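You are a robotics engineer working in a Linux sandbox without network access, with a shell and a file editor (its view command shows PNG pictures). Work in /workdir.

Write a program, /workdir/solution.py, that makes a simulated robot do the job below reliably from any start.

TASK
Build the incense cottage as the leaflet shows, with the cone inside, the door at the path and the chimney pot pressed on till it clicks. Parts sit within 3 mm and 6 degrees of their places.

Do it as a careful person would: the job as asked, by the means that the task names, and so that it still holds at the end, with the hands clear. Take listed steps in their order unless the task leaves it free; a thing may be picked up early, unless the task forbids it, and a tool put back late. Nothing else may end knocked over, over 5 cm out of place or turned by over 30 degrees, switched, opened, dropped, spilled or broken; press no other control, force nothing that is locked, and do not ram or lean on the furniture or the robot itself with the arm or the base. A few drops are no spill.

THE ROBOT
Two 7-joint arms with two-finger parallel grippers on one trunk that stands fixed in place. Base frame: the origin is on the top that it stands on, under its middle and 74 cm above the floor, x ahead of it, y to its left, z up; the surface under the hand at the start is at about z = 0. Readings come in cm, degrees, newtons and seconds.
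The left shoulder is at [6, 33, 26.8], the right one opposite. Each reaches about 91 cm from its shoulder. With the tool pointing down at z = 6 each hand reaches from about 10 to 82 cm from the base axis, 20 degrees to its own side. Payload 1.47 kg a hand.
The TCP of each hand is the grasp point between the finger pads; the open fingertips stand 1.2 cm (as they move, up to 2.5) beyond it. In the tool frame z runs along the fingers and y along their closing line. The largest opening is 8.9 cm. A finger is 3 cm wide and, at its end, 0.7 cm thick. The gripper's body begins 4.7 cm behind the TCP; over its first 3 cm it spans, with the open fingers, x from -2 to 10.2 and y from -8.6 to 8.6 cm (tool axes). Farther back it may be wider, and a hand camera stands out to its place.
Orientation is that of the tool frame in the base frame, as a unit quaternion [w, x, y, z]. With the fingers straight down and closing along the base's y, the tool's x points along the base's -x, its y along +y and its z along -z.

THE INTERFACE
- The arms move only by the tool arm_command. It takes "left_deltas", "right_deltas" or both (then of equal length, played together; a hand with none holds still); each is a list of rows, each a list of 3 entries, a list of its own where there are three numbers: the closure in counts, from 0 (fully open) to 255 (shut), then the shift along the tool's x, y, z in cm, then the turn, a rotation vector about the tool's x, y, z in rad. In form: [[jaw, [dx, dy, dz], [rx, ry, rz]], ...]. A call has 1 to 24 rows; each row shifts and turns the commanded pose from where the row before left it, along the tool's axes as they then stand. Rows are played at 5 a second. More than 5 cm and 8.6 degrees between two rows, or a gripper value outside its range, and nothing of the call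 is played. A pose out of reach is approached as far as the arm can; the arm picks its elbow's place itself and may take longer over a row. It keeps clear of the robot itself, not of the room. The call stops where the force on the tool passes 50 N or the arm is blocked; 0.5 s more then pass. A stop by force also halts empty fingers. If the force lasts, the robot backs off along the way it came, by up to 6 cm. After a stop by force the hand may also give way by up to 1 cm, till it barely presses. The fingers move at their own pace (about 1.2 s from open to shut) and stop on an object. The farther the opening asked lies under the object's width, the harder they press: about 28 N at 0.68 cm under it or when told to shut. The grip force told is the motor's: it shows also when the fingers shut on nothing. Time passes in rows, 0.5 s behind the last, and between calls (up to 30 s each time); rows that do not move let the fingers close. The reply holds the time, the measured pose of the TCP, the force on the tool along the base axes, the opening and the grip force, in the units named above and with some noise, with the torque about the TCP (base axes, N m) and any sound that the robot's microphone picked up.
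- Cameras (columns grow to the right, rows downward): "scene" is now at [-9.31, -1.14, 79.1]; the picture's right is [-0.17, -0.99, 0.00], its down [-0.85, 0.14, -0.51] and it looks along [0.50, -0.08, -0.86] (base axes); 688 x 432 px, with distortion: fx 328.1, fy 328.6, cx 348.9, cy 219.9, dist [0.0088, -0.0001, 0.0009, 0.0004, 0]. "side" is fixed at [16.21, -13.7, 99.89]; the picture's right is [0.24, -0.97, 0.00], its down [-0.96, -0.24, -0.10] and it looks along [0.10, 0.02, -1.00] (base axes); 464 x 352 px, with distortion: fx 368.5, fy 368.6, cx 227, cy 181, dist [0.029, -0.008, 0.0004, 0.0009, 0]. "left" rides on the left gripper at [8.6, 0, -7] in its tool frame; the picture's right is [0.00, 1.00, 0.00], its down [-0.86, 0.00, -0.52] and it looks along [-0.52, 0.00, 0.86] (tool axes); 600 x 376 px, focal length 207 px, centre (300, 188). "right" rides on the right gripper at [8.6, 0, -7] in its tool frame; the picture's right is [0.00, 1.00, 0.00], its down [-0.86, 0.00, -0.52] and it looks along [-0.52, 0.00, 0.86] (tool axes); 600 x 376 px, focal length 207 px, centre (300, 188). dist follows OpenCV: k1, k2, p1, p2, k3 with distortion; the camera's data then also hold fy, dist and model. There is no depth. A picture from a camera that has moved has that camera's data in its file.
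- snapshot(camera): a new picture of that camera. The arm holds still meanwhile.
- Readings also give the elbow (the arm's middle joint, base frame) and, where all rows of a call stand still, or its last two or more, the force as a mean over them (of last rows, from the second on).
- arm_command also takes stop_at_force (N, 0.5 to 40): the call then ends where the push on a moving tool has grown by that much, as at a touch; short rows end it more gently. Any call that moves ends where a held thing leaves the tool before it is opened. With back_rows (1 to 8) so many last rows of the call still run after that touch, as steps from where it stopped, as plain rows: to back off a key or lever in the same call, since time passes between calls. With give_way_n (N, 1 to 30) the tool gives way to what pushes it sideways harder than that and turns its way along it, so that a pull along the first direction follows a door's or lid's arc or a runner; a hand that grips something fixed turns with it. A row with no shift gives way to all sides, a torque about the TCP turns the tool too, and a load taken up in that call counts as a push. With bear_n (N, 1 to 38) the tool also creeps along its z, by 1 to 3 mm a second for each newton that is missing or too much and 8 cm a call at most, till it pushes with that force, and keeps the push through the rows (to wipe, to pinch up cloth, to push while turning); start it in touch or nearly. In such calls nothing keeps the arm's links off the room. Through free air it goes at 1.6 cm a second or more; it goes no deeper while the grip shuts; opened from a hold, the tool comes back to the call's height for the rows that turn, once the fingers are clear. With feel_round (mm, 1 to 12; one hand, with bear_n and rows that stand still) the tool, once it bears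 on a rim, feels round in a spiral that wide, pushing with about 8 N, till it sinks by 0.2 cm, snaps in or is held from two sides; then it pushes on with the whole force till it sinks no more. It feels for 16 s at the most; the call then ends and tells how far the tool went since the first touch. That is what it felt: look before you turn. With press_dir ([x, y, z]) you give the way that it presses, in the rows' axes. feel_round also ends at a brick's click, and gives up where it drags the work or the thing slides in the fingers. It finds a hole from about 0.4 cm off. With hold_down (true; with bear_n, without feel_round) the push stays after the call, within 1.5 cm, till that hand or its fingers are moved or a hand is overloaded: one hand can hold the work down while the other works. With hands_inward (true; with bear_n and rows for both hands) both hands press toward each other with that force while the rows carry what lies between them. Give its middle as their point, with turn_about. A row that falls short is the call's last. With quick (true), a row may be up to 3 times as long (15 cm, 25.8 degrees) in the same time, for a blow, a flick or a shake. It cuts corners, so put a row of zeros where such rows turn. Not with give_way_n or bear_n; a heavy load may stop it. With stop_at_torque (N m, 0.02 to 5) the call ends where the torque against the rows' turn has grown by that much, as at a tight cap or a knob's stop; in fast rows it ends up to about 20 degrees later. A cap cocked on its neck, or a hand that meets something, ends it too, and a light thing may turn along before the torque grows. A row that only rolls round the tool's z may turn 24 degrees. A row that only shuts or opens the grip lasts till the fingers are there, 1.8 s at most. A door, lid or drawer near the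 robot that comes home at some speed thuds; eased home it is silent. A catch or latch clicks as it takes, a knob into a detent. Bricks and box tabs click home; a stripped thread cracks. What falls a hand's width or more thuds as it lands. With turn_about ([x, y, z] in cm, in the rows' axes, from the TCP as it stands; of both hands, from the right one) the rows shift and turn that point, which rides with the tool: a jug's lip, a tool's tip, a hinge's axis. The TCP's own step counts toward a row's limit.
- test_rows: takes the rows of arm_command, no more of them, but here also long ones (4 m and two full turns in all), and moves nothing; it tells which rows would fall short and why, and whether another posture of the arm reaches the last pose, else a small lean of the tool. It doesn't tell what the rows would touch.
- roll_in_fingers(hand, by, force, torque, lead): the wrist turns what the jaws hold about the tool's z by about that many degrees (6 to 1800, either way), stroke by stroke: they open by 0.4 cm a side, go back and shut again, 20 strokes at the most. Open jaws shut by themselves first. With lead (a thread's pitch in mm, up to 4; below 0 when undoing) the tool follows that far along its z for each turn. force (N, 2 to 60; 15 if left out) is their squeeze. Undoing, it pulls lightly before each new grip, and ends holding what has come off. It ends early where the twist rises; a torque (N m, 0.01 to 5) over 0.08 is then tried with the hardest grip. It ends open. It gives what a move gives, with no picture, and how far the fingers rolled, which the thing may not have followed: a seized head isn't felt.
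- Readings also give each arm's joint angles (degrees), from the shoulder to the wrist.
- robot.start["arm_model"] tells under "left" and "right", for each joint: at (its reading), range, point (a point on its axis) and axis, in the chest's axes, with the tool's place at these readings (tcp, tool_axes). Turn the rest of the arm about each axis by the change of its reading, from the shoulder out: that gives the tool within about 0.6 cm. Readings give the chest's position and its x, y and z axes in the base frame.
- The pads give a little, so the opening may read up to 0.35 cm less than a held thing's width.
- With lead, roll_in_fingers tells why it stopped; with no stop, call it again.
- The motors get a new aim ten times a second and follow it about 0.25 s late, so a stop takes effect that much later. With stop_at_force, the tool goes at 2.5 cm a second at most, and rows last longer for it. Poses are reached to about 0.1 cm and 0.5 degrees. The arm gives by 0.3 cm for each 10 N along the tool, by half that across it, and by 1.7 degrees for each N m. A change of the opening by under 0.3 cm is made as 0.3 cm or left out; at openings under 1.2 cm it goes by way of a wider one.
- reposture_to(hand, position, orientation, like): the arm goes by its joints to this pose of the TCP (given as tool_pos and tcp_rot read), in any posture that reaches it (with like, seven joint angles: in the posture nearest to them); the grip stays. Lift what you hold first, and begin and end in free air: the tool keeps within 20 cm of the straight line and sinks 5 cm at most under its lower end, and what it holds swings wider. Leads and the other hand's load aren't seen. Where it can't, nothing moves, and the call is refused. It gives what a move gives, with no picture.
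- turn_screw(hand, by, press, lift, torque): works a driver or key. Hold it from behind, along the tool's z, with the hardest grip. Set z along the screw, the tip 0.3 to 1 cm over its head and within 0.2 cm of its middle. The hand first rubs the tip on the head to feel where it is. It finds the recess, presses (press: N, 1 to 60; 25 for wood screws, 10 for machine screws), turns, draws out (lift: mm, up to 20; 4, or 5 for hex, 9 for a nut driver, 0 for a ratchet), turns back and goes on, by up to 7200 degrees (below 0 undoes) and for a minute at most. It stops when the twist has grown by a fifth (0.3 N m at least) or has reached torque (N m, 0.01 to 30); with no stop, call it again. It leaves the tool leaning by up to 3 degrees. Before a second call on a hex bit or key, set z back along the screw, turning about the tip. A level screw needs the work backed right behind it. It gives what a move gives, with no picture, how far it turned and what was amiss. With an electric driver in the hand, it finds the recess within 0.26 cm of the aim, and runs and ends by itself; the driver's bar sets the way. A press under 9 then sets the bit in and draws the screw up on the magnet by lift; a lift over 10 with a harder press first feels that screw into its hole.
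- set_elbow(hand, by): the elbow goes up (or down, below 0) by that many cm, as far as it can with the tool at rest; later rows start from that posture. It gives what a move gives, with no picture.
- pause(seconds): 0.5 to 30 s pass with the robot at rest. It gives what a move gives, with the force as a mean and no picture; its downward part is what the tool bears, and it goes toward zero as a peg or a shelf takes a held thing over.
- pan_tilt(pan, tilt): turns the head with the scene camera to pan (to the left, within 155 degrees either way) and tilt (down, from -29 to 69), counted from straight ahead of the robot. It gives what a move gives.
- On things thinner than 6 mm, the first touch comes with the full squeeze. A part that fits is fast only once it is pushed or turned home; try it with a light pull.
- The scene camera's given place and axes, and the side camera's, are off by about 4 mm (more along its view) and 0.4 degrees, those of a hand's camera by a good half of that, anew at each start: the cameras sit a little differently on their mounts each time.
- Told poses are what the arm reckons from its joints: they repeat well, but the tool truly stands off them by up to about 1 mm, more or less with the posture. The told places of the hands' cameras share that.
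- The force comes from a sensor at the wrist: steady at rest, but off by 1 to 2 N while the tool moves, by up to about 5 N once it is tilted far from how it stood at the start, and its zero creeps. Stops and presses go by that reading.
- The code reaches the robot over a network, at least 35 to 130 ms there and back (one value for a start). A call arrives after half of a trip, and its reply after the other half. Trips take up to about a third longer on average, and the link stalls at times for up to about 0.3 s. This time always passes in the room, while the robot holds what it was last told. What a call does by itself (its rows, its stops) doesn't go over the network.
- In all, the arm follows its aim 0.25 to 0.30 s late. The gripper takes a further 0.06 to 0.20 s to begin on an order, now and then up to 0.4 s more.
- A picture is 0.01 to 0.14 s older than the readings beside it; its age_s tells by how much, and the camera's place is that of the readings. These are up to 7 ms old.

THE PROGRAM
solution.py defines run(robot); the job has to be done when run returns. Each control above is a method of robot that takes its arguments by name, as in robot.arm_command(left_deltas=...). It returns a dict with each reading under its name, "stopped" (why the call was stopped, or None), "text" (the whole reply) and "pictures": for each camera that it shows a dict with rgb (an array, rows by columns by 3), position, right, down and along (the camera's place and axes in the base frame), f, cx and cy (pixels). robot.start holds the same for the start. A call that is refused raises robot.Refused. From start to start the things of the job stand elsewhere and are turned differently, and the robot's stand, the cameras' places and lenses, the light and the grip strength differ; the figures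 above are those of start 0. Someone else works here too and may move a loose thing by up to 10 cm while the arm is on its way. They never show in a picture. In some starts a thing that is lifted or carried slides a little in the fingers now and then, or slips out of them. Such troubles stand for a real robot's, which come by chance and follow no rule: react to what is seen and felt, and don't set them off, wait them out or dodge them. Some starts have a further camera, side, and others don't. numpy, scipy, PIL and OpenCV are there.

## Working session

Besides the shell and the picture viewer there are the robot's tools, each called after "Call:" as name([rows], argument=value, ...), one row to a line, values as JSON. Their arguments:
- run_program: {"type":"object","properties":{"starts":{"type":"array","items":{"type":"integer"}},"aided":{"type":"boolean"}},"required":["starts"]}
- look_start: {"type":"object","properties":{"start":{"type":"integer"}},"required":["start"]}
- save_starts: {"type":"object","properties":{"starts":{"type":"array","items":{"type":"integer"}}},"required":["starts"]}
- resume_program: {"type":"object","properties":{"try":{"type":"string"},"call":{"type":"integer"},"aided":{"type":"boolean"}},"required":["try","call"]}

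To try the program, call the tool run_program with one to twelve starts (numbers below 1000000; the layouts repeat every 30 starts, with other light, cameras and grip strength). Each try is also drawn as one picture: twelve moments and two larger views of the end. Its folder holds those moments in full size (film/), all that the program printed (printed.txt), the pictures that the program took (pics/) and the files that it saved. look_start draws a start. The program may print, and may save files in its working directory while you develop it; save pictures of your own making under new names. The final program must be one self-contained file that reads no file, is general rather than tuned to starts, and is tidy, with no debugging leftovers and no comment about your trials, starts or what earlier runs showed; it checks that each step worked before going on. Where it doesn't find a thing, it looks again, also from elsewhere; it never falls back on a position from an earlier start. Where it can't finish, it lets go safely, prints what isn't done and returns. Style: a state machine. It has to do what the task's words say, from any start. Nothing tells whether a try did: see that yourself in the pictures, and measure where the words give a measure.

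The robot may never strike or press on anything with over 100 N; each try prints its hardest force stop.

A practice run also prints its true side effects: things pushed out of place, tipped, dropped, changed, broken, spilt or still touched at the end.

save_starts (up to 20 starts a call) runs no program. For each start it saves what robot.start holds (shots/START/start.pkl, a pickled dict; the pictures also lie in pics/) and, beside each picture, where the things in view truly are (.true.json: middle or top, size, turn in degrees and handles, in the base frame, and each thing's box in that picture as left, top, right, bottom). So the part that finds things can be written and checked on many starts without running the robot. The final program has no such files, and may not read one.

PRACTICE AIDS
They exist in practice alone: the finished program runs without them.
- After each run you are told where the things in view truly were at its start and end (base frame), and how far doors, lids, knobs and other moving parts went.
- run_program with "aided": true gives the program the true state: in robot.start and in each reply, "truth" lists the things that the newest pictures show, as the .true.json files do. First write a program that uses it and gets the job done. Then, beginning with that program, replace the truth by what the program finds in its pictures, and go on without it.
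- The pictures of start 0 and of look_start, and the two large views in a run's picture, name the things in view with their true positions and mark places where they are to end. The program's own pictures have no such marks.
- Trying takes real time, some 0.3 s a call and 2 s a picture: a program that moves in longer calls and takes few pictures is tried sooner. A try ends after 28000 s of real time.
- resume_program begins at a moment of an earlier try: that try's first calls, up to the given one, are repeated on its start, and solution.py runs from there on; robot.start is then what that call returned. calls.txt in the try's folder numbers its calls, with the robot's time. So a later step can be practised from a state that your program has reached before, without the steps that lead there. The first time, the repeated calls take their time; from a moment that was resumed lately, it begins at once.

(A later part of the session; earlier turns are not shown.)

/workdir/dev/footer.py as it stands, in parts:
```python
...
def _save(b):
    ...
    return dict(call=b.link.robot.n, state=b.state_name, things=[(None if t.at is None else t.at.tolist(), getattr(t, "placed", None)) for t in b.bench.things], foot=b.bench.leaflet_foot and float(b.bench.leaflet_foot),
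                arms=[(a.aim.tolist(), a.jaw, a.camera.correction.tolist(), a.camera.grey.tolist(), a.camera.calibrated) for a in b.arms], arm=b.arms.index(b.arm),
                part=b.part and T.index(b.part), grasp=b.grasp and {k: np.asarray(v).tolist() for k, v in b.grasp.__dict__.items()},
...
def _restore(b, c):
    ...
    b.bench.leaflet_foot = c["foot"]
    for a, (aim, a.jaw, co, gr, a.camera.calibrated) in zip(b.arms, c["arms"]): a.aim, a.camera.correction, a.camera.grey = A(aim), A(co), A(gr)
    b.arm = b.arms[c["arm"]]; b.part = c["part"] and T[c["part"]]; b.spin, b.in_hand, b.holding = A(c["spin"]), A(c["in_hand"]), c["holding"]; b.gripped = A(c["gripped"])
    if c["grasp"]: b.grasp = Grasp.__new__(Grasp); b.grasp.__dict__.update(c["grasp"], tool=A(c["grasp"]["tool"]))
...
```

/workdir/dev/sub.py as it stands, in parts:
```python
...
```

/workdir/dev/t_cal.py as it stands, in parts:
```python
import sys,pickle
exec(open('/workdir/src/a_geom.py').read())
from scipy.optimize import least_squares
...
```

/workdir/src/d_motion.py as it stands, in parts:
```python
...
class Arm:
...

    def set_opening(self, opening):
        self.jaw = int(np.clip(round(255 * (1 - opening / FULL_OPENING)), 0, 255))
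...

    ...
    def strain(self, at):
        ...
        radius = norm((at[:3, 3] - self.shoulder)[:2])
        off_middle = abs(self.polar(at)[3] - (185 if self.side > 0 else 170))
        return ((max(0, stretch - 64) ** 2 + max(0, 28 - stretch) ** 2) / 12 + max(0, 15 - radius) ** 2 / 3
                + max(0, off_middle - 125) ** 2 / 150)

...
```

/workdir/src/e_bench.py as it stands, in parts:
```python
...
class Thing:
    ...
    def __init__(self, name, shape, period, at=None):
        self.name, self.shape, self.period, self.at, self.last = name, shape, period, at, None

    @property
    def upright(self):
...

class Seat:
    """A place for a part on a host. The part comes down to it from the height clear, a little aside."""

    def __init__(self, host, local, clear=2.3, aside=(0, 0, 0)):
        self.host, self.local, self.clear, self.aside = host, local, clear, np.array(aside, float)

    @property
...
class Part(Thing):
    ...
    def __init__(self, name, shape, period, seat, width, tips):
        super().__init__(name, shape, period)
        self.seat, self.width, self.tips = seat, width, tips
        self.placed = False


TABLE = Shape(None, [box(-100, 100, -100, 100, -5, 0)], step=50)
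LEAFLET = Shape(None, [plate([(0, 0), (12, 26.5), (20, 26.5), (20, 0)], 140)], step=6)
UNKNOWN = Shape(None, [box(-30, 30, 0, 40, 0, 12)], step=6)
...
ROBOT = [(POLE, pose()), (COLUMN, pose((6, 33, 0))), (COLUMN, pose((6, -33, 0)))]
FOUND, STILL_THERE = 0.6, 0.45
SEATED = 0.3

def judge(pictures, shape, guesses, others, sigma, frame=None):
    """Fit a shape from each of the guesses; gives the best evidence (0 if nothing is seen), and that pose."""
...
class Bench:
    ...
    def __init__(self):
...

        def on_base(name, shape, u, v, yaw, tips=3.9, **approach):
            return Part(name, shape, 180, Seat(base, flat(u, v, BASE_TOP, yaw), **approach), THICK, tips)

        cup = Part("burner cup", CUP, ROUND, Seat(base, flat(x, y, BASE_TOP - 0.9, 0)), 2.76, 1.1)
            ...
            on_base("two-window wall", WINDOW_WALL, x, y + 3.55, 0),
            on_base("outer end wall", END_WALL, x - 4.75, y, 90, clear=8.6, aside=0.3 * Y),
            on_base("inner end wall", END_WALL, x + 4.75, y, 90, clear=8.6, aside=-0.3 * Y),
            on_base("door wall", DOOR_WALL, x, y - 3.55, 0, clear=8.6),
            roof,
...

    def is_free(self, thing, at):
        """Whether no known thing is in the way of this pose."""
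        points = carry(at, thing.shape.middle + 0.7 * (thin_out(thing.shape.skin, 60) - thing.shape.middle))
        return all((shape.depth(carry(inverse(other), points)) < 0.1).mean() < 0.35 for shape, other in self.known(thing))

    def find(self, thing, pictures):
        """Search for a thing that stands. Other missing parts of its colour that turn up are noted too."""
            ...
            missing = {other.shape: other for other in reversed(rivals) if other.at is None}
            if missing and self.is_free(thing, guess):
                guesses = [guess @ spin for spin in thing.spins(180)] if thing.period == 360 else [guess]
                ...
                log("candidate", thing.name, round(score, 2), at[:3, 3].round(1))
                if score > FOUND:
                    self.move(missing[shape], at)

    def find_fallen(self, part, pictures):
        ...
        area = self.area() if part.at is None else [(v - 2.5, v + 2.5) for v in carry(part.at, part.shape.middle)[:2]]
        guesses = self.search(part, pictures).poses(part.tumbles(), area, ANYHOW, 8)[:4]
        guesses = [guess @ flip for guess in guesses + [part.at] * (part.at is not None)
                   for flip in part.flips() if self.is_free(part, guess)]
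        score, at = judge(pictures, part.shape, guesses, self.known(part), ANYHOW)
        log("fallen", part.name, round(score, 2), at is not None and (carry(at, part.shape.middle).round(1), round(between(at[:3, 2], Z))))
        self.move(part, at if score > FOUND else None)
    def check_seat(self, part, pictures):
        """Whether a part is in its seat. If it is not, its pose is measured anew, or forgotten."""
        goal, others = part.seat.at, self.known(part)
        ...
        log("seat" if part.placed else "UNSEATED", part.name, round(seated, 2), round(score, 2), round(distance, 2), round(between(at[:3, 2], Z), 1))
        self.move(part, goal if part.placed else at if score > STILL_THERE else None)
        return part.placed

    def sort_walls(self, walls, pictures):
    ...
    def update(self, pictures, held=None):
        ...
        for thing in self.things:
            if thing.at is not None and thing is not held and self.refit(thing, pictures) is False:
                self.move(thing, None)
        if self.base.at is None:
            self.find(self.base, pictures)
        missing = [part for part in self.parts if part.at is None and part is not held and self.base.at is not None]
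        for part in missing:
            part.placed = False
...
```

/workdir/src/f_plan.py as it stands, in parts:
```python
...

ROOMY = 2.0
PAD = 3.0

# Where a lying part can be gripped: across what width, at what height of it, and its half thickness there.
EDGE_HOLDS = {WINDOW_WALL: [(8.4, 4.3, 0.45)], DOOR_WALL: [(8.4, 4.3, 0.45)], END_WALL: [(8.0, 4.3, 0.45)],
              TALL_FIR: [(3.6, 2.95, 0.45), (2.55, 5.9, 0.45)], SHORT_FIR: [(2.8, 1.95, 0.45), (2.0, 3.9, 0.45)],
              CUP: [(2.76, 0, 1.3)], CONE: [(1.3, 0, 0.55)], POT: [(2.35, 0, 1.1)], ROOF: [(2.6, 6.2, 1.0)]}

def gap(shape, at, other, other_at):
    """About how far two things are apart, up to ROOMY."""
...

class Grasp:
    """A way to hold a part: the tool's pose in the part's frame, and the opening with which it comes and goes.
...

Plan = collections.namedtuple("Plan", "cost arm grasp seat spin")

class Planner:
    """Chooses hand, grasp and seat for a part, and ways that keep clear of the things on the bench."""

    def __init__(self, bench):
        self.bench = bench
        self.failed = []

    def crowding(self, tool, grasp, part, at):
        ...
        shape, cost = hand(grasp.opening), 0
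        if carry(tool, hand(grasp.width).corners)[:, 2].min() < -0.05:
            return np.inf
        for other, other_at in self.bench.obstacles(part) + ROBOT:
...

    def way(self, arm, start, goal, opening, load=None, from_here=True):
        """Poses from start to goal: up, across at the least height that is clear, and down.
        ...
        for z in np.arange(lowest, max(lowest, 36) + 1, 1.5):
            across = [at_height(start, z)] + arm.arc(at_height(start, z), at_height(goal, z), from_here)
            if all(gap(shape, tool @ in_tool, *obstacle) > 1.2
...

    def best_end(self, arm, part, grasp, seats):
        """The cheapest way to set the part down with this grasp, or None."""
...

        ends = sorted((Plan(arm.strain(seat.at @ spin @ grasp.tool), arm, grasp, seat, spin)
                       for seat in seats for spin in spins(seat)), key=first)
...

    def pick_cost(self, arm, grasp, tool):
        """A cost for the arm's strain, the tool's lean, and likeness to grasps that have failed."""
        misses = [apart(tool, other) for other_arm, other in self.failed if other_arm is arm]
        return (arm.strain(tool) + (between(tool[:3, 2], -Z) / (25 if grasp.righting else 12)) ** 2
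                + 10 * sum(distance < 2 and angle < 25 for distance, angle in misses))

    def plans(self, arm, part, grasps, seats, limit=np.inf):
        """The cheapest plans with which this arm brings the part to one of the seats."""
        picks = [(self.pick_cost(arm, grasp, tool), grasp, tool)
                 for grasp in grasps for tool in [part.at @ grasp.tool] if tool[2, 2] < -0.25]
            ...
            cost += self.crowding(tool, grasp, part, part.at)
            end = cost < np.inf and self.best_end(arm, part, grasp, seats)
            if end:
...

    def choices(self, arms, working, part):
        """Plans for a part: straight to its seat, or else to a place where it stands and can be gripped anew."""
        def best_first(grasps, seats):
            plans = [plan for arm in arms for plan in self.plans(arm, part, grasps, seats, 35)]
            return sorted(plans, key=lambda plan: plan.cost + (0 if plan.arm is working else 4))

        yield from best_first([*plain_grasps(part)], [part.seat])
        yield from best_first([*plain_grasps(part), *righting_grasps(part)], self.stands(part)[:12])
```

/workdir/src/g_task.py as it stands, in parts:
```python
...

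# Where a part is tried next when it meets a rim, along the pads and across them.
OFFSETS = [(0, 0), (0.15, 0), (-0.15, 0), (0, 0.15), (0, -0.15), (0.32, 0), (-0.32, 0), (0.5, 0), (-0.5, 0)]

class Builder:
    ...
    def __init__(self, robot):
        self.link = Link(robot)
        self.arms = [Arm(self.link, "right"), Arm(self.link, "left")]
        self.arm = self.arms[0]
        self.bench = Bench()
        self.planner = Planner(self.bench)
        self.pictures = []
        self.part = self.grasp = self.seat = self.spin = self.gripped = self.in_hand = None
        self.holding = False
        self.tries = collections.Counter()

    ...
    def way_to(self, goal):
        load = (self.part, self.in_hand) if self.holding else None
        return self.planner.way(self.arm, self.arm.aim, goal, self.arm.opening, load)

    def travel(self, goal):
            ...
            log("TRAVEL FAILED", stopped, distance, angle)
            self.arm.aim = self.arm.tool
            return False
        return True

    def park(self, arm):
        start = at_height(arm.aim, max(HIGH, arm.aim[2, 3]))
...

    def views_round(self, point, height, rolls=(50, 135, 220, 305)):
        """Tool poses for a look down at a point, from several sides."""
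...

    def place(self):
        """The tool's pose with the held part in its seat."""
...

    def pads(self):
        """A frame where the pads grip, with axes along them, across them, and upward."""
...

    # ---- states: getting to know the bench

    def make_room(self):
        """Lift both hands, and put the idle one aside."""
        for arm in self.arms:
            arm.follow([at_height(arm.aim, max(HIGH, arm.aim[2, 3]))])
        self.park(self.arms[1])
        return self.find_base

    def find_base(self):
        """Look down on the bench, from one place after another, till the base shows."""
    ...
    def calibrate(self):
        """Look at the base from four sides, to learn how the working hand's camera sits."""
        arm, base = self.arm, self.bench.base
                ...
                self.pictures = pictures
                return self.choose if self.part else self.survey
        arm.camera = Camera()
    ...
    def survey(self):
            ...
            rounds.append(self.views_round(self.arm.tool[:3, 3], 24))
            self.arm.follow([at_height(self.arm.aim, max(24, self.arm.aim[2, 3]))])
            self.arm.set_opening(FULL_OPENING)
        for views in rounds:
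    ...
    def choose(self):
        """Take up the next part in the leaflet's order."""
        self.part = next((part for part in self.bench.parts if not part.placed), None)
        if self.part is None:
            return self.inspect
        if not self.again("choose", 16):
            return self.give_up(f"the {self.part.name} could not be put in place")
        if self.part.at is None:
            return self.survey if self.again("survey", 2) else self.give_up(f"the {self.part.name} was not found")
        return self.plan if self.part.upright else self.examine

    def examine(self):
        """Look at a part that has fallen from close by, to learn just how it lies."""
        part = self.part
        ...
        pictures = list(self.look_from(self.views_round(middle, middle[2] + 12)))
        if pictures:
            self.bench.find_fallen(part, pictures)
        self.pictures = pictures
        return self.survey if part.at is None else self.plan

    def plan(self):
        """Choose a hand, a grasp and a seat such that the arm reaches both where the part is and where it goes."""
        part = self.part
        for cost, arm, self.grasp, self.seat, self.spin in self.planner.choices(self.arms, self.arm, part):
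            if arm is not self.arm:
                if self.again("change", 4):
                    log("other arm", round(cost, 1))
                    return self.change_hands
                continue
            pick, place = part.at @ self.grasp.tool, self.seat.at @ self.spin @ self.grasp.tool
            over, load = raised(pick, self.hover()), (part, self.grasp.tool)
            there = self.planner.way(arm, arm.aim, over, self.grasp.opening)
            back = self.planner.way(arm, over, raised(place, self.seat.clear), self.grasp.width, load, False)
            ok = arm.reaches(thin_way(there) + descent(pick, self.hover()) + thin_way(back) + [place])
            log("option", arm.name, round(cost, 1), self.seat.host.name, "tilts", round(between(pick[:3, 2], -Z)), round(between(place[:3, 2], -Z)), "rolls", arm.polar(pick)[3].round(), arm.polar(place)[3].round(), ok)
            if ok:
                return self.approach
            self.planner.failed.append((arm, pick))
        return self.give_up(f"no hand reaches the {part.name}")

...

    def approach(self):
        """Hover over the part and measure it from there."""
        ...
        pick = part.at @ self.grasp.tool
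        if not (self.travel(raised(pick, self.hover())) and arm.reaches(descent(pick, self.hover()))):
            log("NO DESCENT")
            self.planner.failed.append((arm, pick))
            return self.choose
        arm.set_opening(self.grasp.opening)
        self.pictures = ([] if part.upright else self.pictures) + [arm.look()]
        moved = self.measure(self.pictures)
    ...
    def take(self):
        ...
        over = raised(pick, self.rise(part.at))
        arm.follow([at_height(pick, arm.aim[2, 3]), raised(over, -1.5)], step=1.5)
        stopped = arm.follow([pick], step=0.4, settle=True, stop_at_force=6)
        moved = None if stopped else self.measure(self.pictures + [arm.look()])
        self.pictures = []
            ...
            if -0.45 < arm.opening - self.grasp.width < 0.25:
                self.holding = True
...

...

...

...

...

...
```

View /workdir/runs/020_start16/film.png

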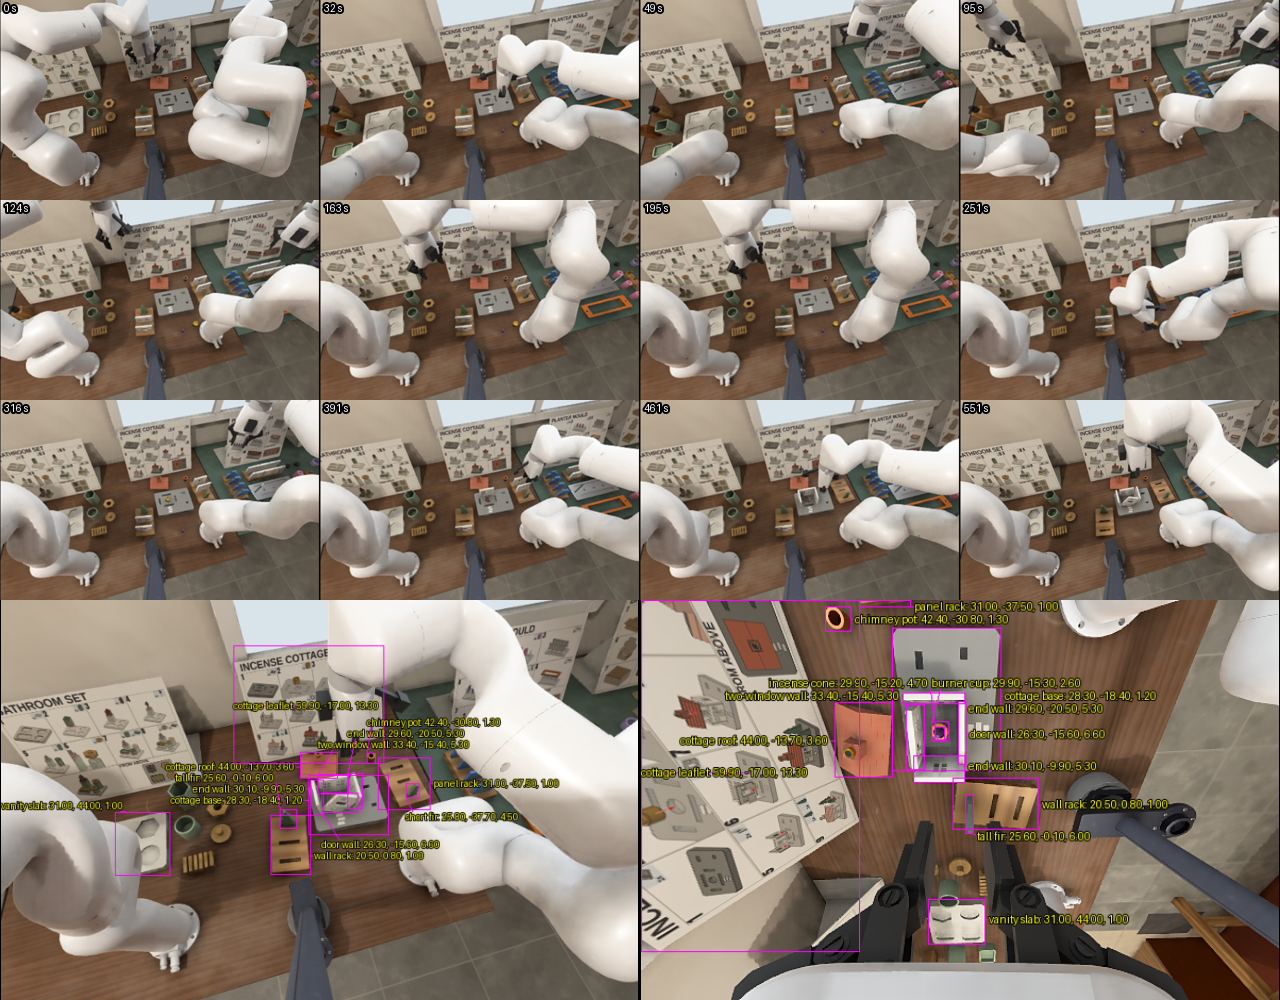

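```bash
cd /workdir && cat dev/t17.py; cat runs/020_start16/log.txt | sed -n '/align door wall/,$p' | grep -E "picture|insert|in hand|over seat|refit" | head -40
```

```text
exec(open('/workdir/dev/lib.py').read())
A=pickle.load(open('/workdir/dev/align.pkl','rb'))
SW=(0.15,0.1,0.5,0.01,0.15,0.015)
VAR={'fixed':(0.003,0.1,0.5,0.01,0.001,0.015),'x.02':(0.02,0.1,0.3,0.01,0.001,0.015),'x.06':(0.06,0.1,0.3,0.01,0.001,0.015),'x.06r':(0.06,0.1,0.3,0.01,0.006,0.015)}
E_=collections.defaultdict(list)
for run,key,d,at,t in A:
    sh=SH[key][0]; p=picture(d); across=unit(d['tool'][:3,1]*(1,1,0)); pads=pose(carry(d['tool'],(tip_reach(d['opening'])-0.8)*Z),np.column_stack([np.cross(across,Z),across,Z])); ax=pads[:3,:3]
    tr=ax.T@(t['centre']-carry(at,SIZE_MID[sh]*Z))
    slides=[raised(at,-z) for z in(0,0.35,0.7,1.1,1.5,2.0)]; swings=[nudged(a,pads,(0,0,0,0,an,0)) for a in slides[::2] for an in(-.3,0,.3)]
    def rate(g,s):
        sc,h=judge([p],sh,[g],(),s,pads); dist,an=apart(h,at); return sc-0.06*dist-0.012*an,sc,ax.T@(carry(h,SIZE_MID[sh]*Z)-carry(at,SIZE_MID[sh]*Z)),an
    sw=max((rate(g,SW) for g in swings),key=first)
    for name,s in VAR.items():
        b=max([rate(g,s) for g in slides]+[(sw[0]-0.06,*sw[1:])],key=first)
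        e=b[2]-tr; kind='wall' if 'wall' in key else 'fir' if 'fir' in key else key
        E_[kind,name].append((e[0],e[2]))
        if name=='x.06' and (abs(e[0])>0.15 or abs(e[2])>0.2 or abs(b[3]-t['tilt'])>2.5): print(run,key,'true',tr.round(2),t['tilt'],'fit %.2f'%b[1],b[2].round(2),round(b[3]))
for (k,n),v in sorted(E_.items()): v=np.array(v); print(k,n,len(v),'mean',v.mean(0).round(2),'rms',np.sqrt((v**2).mean(0)).round(2),'max',np.abs(v).max(0).round(2))
    picture 55 ([26.4, -15.2, 14.1], 87.0, 0, 'in tool', [0.13, -0.02, 3.33])
    refit base 0.98 [-0.01 -0.03  0.01] 0.0
    in hand 0.88 [-0.   -0.04 -0.31] [-0.  -0.  -0.5]
    in hand 0.9 [ 0.04 -0.    0.04] [-0.1 -0.7  0. ]
#99 481s/438/47 insert door wall right
    insert True short 6.13 [ 0.07 -0.05  6.13] []
    picture 56 ([26.3, -15.2, 14.4], 87.0, 0, 'in tool', [0.15, 0.0, 3.36])
    refit base 1.0 [0.01 0.   0.04] 0.1
    in hand 0.91 [ 0.   -0.   -0.71] [-0.  -0.   0.1]
    in hand 0.97 [ 0.1  -0.01 -0.83] [-0.1 -2.   0. ]
#102 486s/445/47 insert door wall right
    insert False short -0.65 [-0.03 -0.02 -0.65] []
    picture 57 ([26.3, -15.1, 5.3], 86.0, 0, 'in tool', [0.14, 0.08, 3.6])
    over seat 0.89 [0.   0.09 0.5 ]
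    picture 58 ([26.3, -15.1, 14.6], 86.0, 0, 'in tool', [0.14, 0.08, 3.61])
    refit base 1.0 [-0.    0.03 -0.03] 0.0
    in hand 0.93 [ 0.    0.02 -0.31] [ 0. -0. -0.]
    in hand 0.94 [ 0.06  0.01 -0.2 ] [-0.  -1.2 -0.1]
#106 505s/465/47 insert door wall right
    insert True short 6.35 [-0.04 -0.03  6.35] []
    picture 59 ([26.3, -15.3, 14.2], 86.0, 0, 'in tool', [0.08, 0.02, 3.58])
    refit base 0.97 [-0.   -0.01  0.01] 0.0
    in hand 0.92 [-0.   -0.05 -0.32] [ 0.  -0.  -0.7]
    in hand 0.95 [ 0.17 -0.   -0.36] [-0.  -3.7 -0.1]
#109 510s/472/47 insert door wall right
    insert True short 6.33 [ 0.04 -0.02  6.33] []
    picture 60 ([26.2, -15.1, 14.1], 87.0, 0, 'in tool', [0.06, 0.04, 3.62])
    refit base 0.97 [ 0.01 -0.02 -0.  ] 0.0
    in hand 0.9 [ 0.    0.01 -0.29] [ 0.   0.  -0.1]
    in hand 0.95 [ 0.23 -0.01 -0.41] [-0.  -3.9 -0.1]
#112 516s/479/48 insert door wall right
    insert True short 6.38 [0.05 0.   6.38] []
    picture 61 ([26.5, -15.2, 14.1], 87.0, 0, 'in tool', [0.11, -0.02, 3.65])
    refit base 1.0 [ 0.    0.01 -0.01] 0.0
    in hand 1.0 [ 0.   -0.   -0.58] [ 0.  -0.   0.1]
    in hand 0.99 [-0.01 -0.   -0.49] [0.  1.1 0. ]
#115 522s/486/48 insert door wall right
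    insert True short 6.04 [-0.06 -0.03  6.04] []
    picture 62 ([26.4, -14.9, 14.4], 86.0, 0, 'in tool', [0.16, -0.03, 3.64])
    refit base 1.0 [-0.01 -0.01  0.02] 0.0
```

```bash
cd /workdir && cp -r src src_v2 && cat > /tmp/e1.py <<'E'
exec(open('/workdir/dev/sub.py').read())
# ---- geometry: gap moves here
s=open('/workdir/src/f_plan.py').read()
i=s.index('def gap('); j=s.index('class Grasp')
gap=s[i:j]
sub('f_plan.py',(gap,''),('ROOMY = 2.0\n',''))
open('/workdir/src/a_geom.py','a').write('\n\nROOMY = 2.0\n\n\n'+gap.rstrip()+'\n')

sub('d_motion.py',
('''    def set_opening(self, opening):''','''    def lift_to(self, z):
        self.follow([at_height(self.aim, max(z, self.aim[2, 3]))])

    def leave_column(self):
        """Draw away from the arm's own column: close by it, the arm goes neither up nor down."""
        out = (self.tool[:3, 3] - self.shoulder) * (1, 1, 0)
        if norm(out) < 14:
            self.follow([shifted(self.tool, 1.5 * (unit(out) + Z))])

    def set_opening(self, opening):'''),
('''        off_middle = abs(self.polar(at)[3] - (185 if self.side > 0 else 170))
''','''        off_middle = abs(self.polar(at)[3] - 170)
'''))

sub('e_bench.py',
('''        self.name, self.shape, self.period, self.at, self.last = name, shape, period, at, None
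''','''        self.name, self.shape, self.period, self.at, self.last = name, shape, period, at, None
        self.placed = False
'''),
('''    """A place for a part on a host. The part comes down to it from the height clear, a little aside."""

    def __init__(self, host, local, clear=2.3, aside=(0, 0, 0)):
        self.host, self.local, self.clear, self.aside = host, local, clear, np.array(aside, float)
''','''    """A place for a part on a host. The part comes in through the entry's steps: x, y, z and a lean about y."""

    def __init__(self, host, local, entry=STRAIGHT):
        self.host, self.local = host, local
        self.entry = [pose((x, y, z), rot(Y, lean)) for x, y, z, lean in entry]
'''),
('''class Seat:''','''STRAIGHT = [(0, 0, 2.3, 0), (0, 0, 1.6, 0)]
CORNER_BY_CORNER = [(0, 0, 8.6, 0), (-0.3, 0, 7.8, 8), (-0.3, 0, 6.6, 8), (0.2, 0, 6.6, 8), (0.3, 0, 6.0, 0),
                    (0, 0, 5.7, 0), (0, 0, 1.6, 0)]


def from_aside(y):
    return [(0, y, 8.6, 0), (0, y, 1.6, 0), (0, 0, 1.6, 0)]


class Seat:'''),
('''        self.seat, self.width, self.tips = seat, width, tips
        self.placed = False
''','''        self.seat, self.width, self.tips = seat, width, tips

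    @property
    def near_seat(self):
        return self.seat.host.at is not None and norm(self.at[:3, 3] - self.seat.at[:3, 3]) < 2
'''),
('''FOUND, STILL_THERE''','''KEEP_OUT = Shape(None, [turned((7.4, 0), (7.4, 12))], step=3), pose((6, -33, 0))
FOUND, STILL_THERE'''),
('''        def on_base(name, shape, u, v, yaw, tips=3.9, **approach):
            return Part(name, shape, 180, Seat(base, flat(u, v, BASE_TOP, yaw), **approach), THICK, tips)
''','''        def on_base(name, shape, u, v, yaw, entry=STRAIGHT, tips=3.9):
            return Part(name, shape, 180, Seat(base, flat(u, v, BASE_TOP, yaw), entry), THICK, tips)
'''),
('90, clear=8.6, aside=0.3 * Y)','90, from_aside(0.3))'),
('90, clear=8.6, aside=-0.3 * Y)','90, from_aside(-0.3))'),
('0, clear=8.6)','0, CORNER_BY_CORNER)'),
('''    def is_free(self, thing, at):
        """Whether no known thing is in the way of this pose."""
        points = carry(at, thing.shape.middle + 0.7 * (thin_out(thing.shape.skin, 60) - thing.shape.middle))
        return all((shape.depth(carry(inverse(other), points)) < 0.1).mean() < 0.35 for shape, other in self.known(thing))

''',''),
('''def judge(''','''def is_free(shape, at, others):
    """Whether none of the other things is in the way of this pose."""
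    points = carry(at, shape.middle + 0.7 * (thin_out(shape.skin, 60) - shape.middle))
    return all((other.depth(carry(inverse(other_at), points)) < 0.1).mean() < 0.35 for other, other_at in others)


def is_borne(shape, at, others):
    """Whether this pose touches the table or one of the other things."""
    return carry(at, shape.corners)[:, 2].min() < 0.6 or any(gap(shape, at, *other) < 0.6 for other in others)


def judge('''),
('if missing and self.is_free(thing, guess):','if missing and is_free(thing.shape, guess, self.known()):'),
('''                if score > FOUND:
                    self.move(missing[shape], at)''','''                if score > FOUND and is_free(shape, at, self.known()):
                    self.move(missing[shape], at)'''),
('''        guesses = self.search(part, pictures).poses(part.tumbles(), area, ANYHOW, 8)[:4]
        guesses = [guess @ flip for guess in guesses + [part.at] * (part.at is not None)
                   for flip in part.flips() if self.is_free(part, guess)]
        score, at = judge(pictures, part.shape, guesses, self.known(part), ANYHOW)
''','''        others = self.known(part)
        guesses = [guess for guess in self.search(part, pictures).poses(part.tumbles(), area, ANYHOW, 8)
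                   if is_free(part.shape, guess, others)][:4] + [part.at] * (part.at is not None)
        fits = [judge(pictures, part.shape, [guess @ flip], others, ANYHOW) for guess in guesses for flip in part.flips()]
        score, at = max((fit for fit in fits if is_borne(part.shape, fit[1], others)), key=first, default=(0, None))
'''),
('''        """Whether a part is in its seat. If it is not, its pose is measured anew, or forgotten."""''',
 '''        """Whether a part is in its seat. If it is not, its pose is measured anew, as far as that can be done."""'''),
('''        self.move(part, goal if part.placed else at if score > STILL_THERE else None)
        return part.placed
''','''        self.move(part, at if score > STILL_THERE and not part.placed else goal)
        return part.placed

    def check_built(self, pictures):
        """Check the parts that are built in, as far as they show. The cup lies hidden round the cone."""
        for part in self.parts[1:]:
            if part.placed and part.at is not None and evidence(pictures, part.shape, part.at, self.known(part)) is not None:
                self.check_seat(part, pictures)
'''),
('''            if thing.at is not None and thing is not held and self.refit(thing, pictures) is False:
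                self.move(thing, None)
        if self.base.at is None:
            self.find(self.base, pictures)
        missing = [part for part in self.parts if part.at is None and part is not held and self.base.at is not None]
''','''            if thing.at is not None and not thing.placed and self.refit(thing, pictures) is False:
                self.move(thing, None)
        if self.base.at is None:
            self.find(self.base, pictures)
        self.check_built(pictures)
        missing = [part for part in self.parts if part.at is None and part is not held and self.base.at is not None]
'''))

sub('f_plan.py',
('Plan = collections.namedtuple("Plan", "cost arm grasp seat spin")','Plan = collections.namedtuple("Plan", "cost grasp seat spin")'),
('''    """Chooses hand, grasp and seat for a part, and ways that keep clear of the things on the bench."""

    def __init__(self, bench):
        self.bench = bench
''','''    """Chooses grasp and seat for a part, and ways that keep clear of the things on the bench."""

    def __init__(self, bench, arm):
        self.bench, self.arm = bench, arm
'''),
('''[:, 2].min() < -0.05:
''','''[:, 2].min() < -0.05 or gap(hand(grasp.opening, False), tool, *KEEP_OUT) < 0.3:
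'''),
('def way(self, arm, start','def way(self, start'),
('+ arm.arc(','+ self.arm.arc('),
('def best_end(self, arm, part','def best_end(self, part'),
('Plan(arm.strain(seat.at @ spin @ grasp.tool), arm, grasp','Plan(self.arm.strain(seat.at @ spin @ grasp.tool), grasp'),
('def pick_cost(self, arm, grasp, tool)','def pick_cost(self, grasp, tool)'),
('for other_arm, other in self.failed if other_arm is arm]','for other in self.failed]'),
('return (arm.strain(tool)','return (self.arm.strain(tool)'),
('''    def plans(self, arm, part, grasps, seats, limit=np.inf):
        """The cheapest plans with which this arm brings the part to one of the seats."""
        picks = [(self.pick_cost(arm, grasp, tool), grasp, tool)''','''    def plans(self, part, grasps, seats, limit):
        """The cheapest plans that bring the part to one of the seats."""
        picks = [(self.pick_cost(grasp, tool), grasp, tool)'''),
('self.best_end(arm, part','self.best_end(part'),
('''    def choices(self, arms, working, part):''','''    def choices(self, part):'''),
('''        def best_first(grasps, seats):
            plans = [plan for arm in arms for plan in self.plans(arm, part, grasps, seats, 35)]
            return sorted(plans, key=lambda plan: plan.cost + (0 if plan.arm is working else 4))

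        yield from best_first([*plain_grasps(part)], [part.seat])
        yield from best_first([*plain_grasps(part), *righting_grasps(part)], self.stands(part)[:12])
''','''        yield from self.plans(part, plain_grasps(part), [part.seat], 35)
        yield from self.plans(part, [*plain_grasps(part), *righting_grasps(part)], self.stands(part)[:12], 60)
'''))

s=open('/workdir/src/g_task.py').read()
def cut(a,b): return s[s.index(a):s.index(b)]
sub('g_task.py',
(cut('SLID = ','\n# Where a part is tried'),'SLID = (0.025, 0.1, 0.3, 0.01, 0.001, 0.015)\nSWUNG = (0.15, 0.1, 0.5, 0.01, 0.15, 0.015)\n'),
('''        self.arms = [Arm(self.link, "right"), Arm(self.link, "left")]
        self.arm = self.arms[0]
''','''        self.arm, self.idle_arm = Arm(self.link, "right"), Arm(self.link, "left")
'''),
('Planner(self.bench)','Planner(self.bench, self.arm)'),
('        self.holding = False\n        self.tries','        self.holding = self.clicked = False\n        self.tries'),
('self.planner.way(self.arm, self.arm.aim, goal','self.planner.way(self.arm.aim, goal'),
('''            self.arm.aim = self.arm.tool
            return False''','''            self.arm.aim = self.arm.tool
            self.arm.leave_column()
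            return False'''),
(cut('    def park(','    def views_round'),''),
(cut('    def place(self)','    def pads('),'''    def place(self, step=pose()):
        """The tool's pose with the held part in its seat, or at a step of its entry."""
        return self.seat.at @ step @ self.spin @ self.in_hand

'''),
(cut('        for arm in self.arms:\n            arm.follow([at_h','        return self.find_base\n\n    def find_base'),
'''        idle = self.idle_arm
        self.arm.lift_to(HIGH)
        idle.lift_to(HIGH)
        idle.follow(idle.arc(idle.aim, pose((24, 64, HIGH), pointing_down(240))))
'''),
("to learn how the working hand's camera sits","to learn how the hand's camera sits"),
('return self.choose if self.part else self.survey','return self.survey'),
('            self.arm.follow([at_height(self.arm.aim, max(24, self.arm.aim[2, 3]))])\n','            self.arm.lift_to(24)\n'),
(cut('        self.part = next((part','        if not self.again("choose"'),
'''        self.part = next((part for part in self.bench.parts if not part.placed or (part.shape is POT and not self.clicked)), None)
        if self.part is None:
            return self.inspect
        if self.part.placed:
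            return self.press
'''),
('self.again("survey", 2)','self.again("survey", 3)'),
('return self.plan if self.part.upright else self.examine','return self.plan if self.part.upright and not self.part.near_seat else self.examine'),
('''        """Look at a part that has fallen from close by, to learn just how it lies."""''','''        """Look from close by at a part that has fallen, or may have left its seat, to learn just how it lies."""'''),
('''        if pictures:
            self.bench.find_fallen(part, pictures)
''','''        if pictures and part.near_seat and self.bench.refit(self.bench.base, pictures) and self.bench.check_seat(part, pictures):
            return self.choose
        if pictures:
            self.bench.find_fallen(part, pictures)
'''),
(cut('    def plan(self)','    def approach('),'''    def plan(self):
        """Choose a grasp and a seat such that the arm reaches both where the part is and where it goes."""
        part, arm = self.part, self.arm
        for cost, self.grasp, self.seat, self.spin in self.planner.choices(part):
            self.in_hand = self.grasp.tool
            pick = part.at @ self.in_hand
            over, entry = raised(pick, self.hover()), [self.place(step) for step in self.seat.entry]
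            there = self.planner.way(arm.aim, over, self.grasp.opening)
            back = self.planner.way(over, entry[0], self.grasp.width, (part, self.in_hand), False)
            ok = arm.reaches(thin_way(there) + descent(pick, self.hover()) + thin_way(back) + [self.place()])
            log("option", round(cost, 1), self.seat.host.name, "righting" * self.grasp.righting, "tilts", round(between(pick[:3, 2], -Z)), round(between(self.place()[:3, 2], -Z)), "rolls", arm.polar(pick)[3].round(), arm.polar(self.place())[3].round(), ok)
            if ok:
                return self.approach
            self.planner.failed.append(pick)
        return self.give_up(f"the hand cannot get at the {part.name}")

'''),
('''        if not (self.travel(raised(pick, self.hover())) and arm.reaches(descent(pick, self.hover()))):
            log("NO DESCENT")
            self.planner.failed.append((arm, pick))
            return self.choose
        arm.set_opening(self.grasp.opening)
''','''        arrived = self.travel(raised(pick, self.hover()))
        if arrived:
            arm.set_opening(self.grasp.opening)
        if not (arrived and arm.reaches(descent(pick, self.hover()))):
            log("NO DESCENT")
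            self.planner.failed.append(pick)
            arm.leave_column()
            return self.choose
'''),
('''        arm.follow([at_height(pick, arm.aim[2, 3]), raised(over, -1.5)], step=1.5)
        stopped = arm.follow([pick], step=0.4, settle=True, stop_at_force=6)
''','''        stopped = (arm.follow([at_height(pick, arm.aim[2, 3]), raised(over, -1.5)], step=1.5)
                   or arm.follow([pick], step=0.4, settle=True, stop_at_force=6))
'''),
('''                self.holding = True
''','''                self.holding, self.clicked = True, self.clicked and part.shape is not POT
'''),
('self.planner.failed.append((arm, pick))\n        arm.follow([over])','self.planner.failed.append(pick)\n        if arm.follow([over]):\n            arm.leave_column()'),
('self.travel(raised(self.place(), self.seat.clear))','self.travel(self.place(self.seat.entry[0]))'),
(cut('        pads = self.pads()\n        slides','        return self.insert\n'),'''        self.in_hand = inverse(self.held_pose(picture)) @ picture.tool
'''),
('''    # ---- states: getting to know''','''    def held_pose(self, picture):
        """The held part's pose: as gripped, slid down or swung. The less it has moved, the likelier a fit is."""
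        gripped, pads = picture.tool @ inverse(self.gripped), self.pads()
        slides = [raised(gripped, -z) for z in (0, 0.35, 0.7, 1.1, 1.5, 2.0)]
        swings = [nudged(at, pads, (0, 0, 0, 0, angle, 0)) for at in slides[::2] for angle in (-0.3, 0, 0.3)]
        rated = []
        for guesses, sigma, doubt in (slides, SLID, 0), (swings, SWUNG, 0.06):
            for guess in guesses:
                score, at = judge([picture], self.part.shape, [guess], (), sigma, pads)
                distance, angle = apart(at, gripped)
                rated.append((score - doubt - 0.06 * distance - 0.012 * angle, at))
        score, at = max(rated, key=first)
        log("in hand", round(score, 2), (pads[:3, :3].T @ (carry(at, self.part.shape.middle) - carry(gripped, self.part.shape.middle))).round(2), np.degrees(pads[:3, :3].T @ rotvec(at[:3, :3] @ gripped[:3, :3].T)).round(1))
        return at

    # ---- states: getting to know'''),
(cut('        place = shifted(self.place(), self.pads()','        short = arm.tool'),'''        offset = self.pads()[:3, :3] @ (*OFFSETS[self.tries[part, "insert"]], 0)
        above, *entry, place = [shifted(self.place(step), offset) for step in [*seat.entry, pose()]]
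        self.link.heard.clear()
        arm.follow([above], step=1, settle=True)
        stopped = (arm.follow(entry, step=0.25, turn=1.5, stop_at_force=4)
                   or arm.follow([raised(place, -1.8)], step=0.16, stop_at_force=8))
        self.clicked |= part.shape is POT and "snap" in self.link.heard
'''),
('self.arm.follow([at_height(self.arm.aim, self.place()[2, 3] + self.seat.clear)], step=1, settle=True)',
 'above = self.place(self.seat.entry[0])\n        self.arm.follow([at_height(self.arm.aim, above[2, 3]), above], step=1, settle=True)'),
('''        if bench.check_seat(part, pictures) and part.shape is POT and "snap" not in self.link.heard:
            return self.press
''','''        bench.check_seat(part, pictures)
'''),
('''        clicked = "snap" in self.link.heard
''','''        self.clicked = "snap" in self.link.heard
'''),
('''        if clicked:
            return self.choose
        return self.press if self.again("press", 2) else''','''        return self.choose if self.clicked or self.again("press", 2) else'''),
('        self.arm.follow([at_height(self.arm.aim, 24)])\n','        self.arm.lift_to(24)\n'),
(cut('        for part in bench.parts[2:]:','        return self.finish if all'),'        bench.check_built(pictures)\n'),
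('        self.arm.follow([at_height(self.arm.aim, max(HIGH, self.arm.aim[2, 3]))])\n        return None','        self.arm.lift_to(HIGH)\n        return None'),
)
f=open('/workdir/dev/footer.py').read()
f=f.replace('for a in b.arms], arm=b.arms.index(b.arm),','for a in (b.arm, b.idle_arm)], clicked=b.clicked,').replace('zip(b.arms, c["arms"])','zip((b.arm, b.idle_arm), c["arms"])').replace('b.arm = b.arms[c["arm"]]; ','b.clicked = c.get("clicked", False); ')
open('/workdir/dev/footer.py','w').write(f)
E
python3 /tmp/e1.py && ./build.sh && python3 -m pyflakes solution.py 2>/dev/null | head; cat > dev/t18.py <<'E'
# offline planning on true layouts
exec(open('/workdir/dev/lib.py').read())
class L: pass
def setup(s):
    st=pickle.load(open(f'/workdir/shots/{s}/start.pkl','rb')); l=L(); l.readings=st
    arm=Arm(l,'right'); b=Bench(); th={}
    for f in glob.glob(f'/workdir/shots/{s}/pics/*.true.json'):
        for t in json.load(open(f))['things']: th[(t['name'],tuple(t['centre']))]=t
    for n,sh,at in true_things(dict(truth=[dict(t,tilt=0) for t in th.values()])):
        for t in b.things:
            if t.shape is sh and t.at is None: t.at=at; break
    ww=b.parts[2]; sf=b.parts[8]
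    if ww.at is not None: b.racks[0].at=shifted(ww.at,-2*Z)
    if sf.at is not None: b.racks[1].at=sf.at@pose([0,5.2,-2])
    b.leaflet_foot=[t['centre'][0]-6.5 for t in th.values() if t['name']=='cottage leaflet'][:1]; b.leaflet_foot=b.leaflet_foot[0] if b.leaflet_foot else None
    return arm,b
if __name__=='__main__':
  for s in eval(sys.argv[1]):
    arm,b=setup(s); P=Planner(b,arm); out=[]
    for part in b.parts[:int(sys.argv[2])]:
        if part.at is None or b.base.at is None or part.seat.host.at is None: continue
        p=next(P.choices(part),None)
        if p is None: out.append(part.name+' NONE')
        elif p.cost>8 or p.seat is not part.seat:
            t=part.at@p.grasp.tool; out.append('%s %.0f/%.0f°%s'%(part.name,p.cost,between(t[:3,2],-Z),'' if p.seat is part.seat else ' via '+p.seat.host.name))
        part.placed=True; b.move(part,part.seat.at)
    print(s,'; '.join(out))
E
time python3 dev/t18.py "range(30)" 10
```

```text
0 two-window wall 9/0°
1 two-window wall 9/0°
2 two-window wall 9/0°
3 two-window wall 9/0°
4 two-window wall 9/0°
5 two-window wall 9/15°
6 burner cup 8/30°; two-window wall 9/0°
7 burner cup 11/15°; two-window wall 9/0°
8 two-window wall 9/0°
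9 incense cone 12/30°; two-window wall 9/0°; short fir 10/0°
10 burner cup 12/30°; two-window wall 9/0°
11 two-window wall 9/0°; short fir 9/0°
12 two-window wall 9/0°; short fir 11/0°
13 two-window wall 9/0°
14 two-window wall 9/0°
15 two-window wall 9/0°
16 burner cup 16/22° via table; two-window wall 9/0°
17 two-window wall 9/15°
18 two-window wall 9/0°
19 burner cup 16/30°; two-window wall 9/0°
20 burner cup 18/30°; two-window wall 9/0°
21 two-window wall 9/0°
22 two-window wall 9/0°
23 two-window wall 9/0°; short fir 9/0°
24 two-window wall 9/15°
25 two-window wall 9/0°
26 two-window wall 9/0°
27 incense cone 9/30°; two-window wall 9/0°; short fir 13/30°
28 two-window wall 9/0°
29 two-window wall 9/15°
real	0m55.183s
user	0m53.906s
sys	0m0.178s
```

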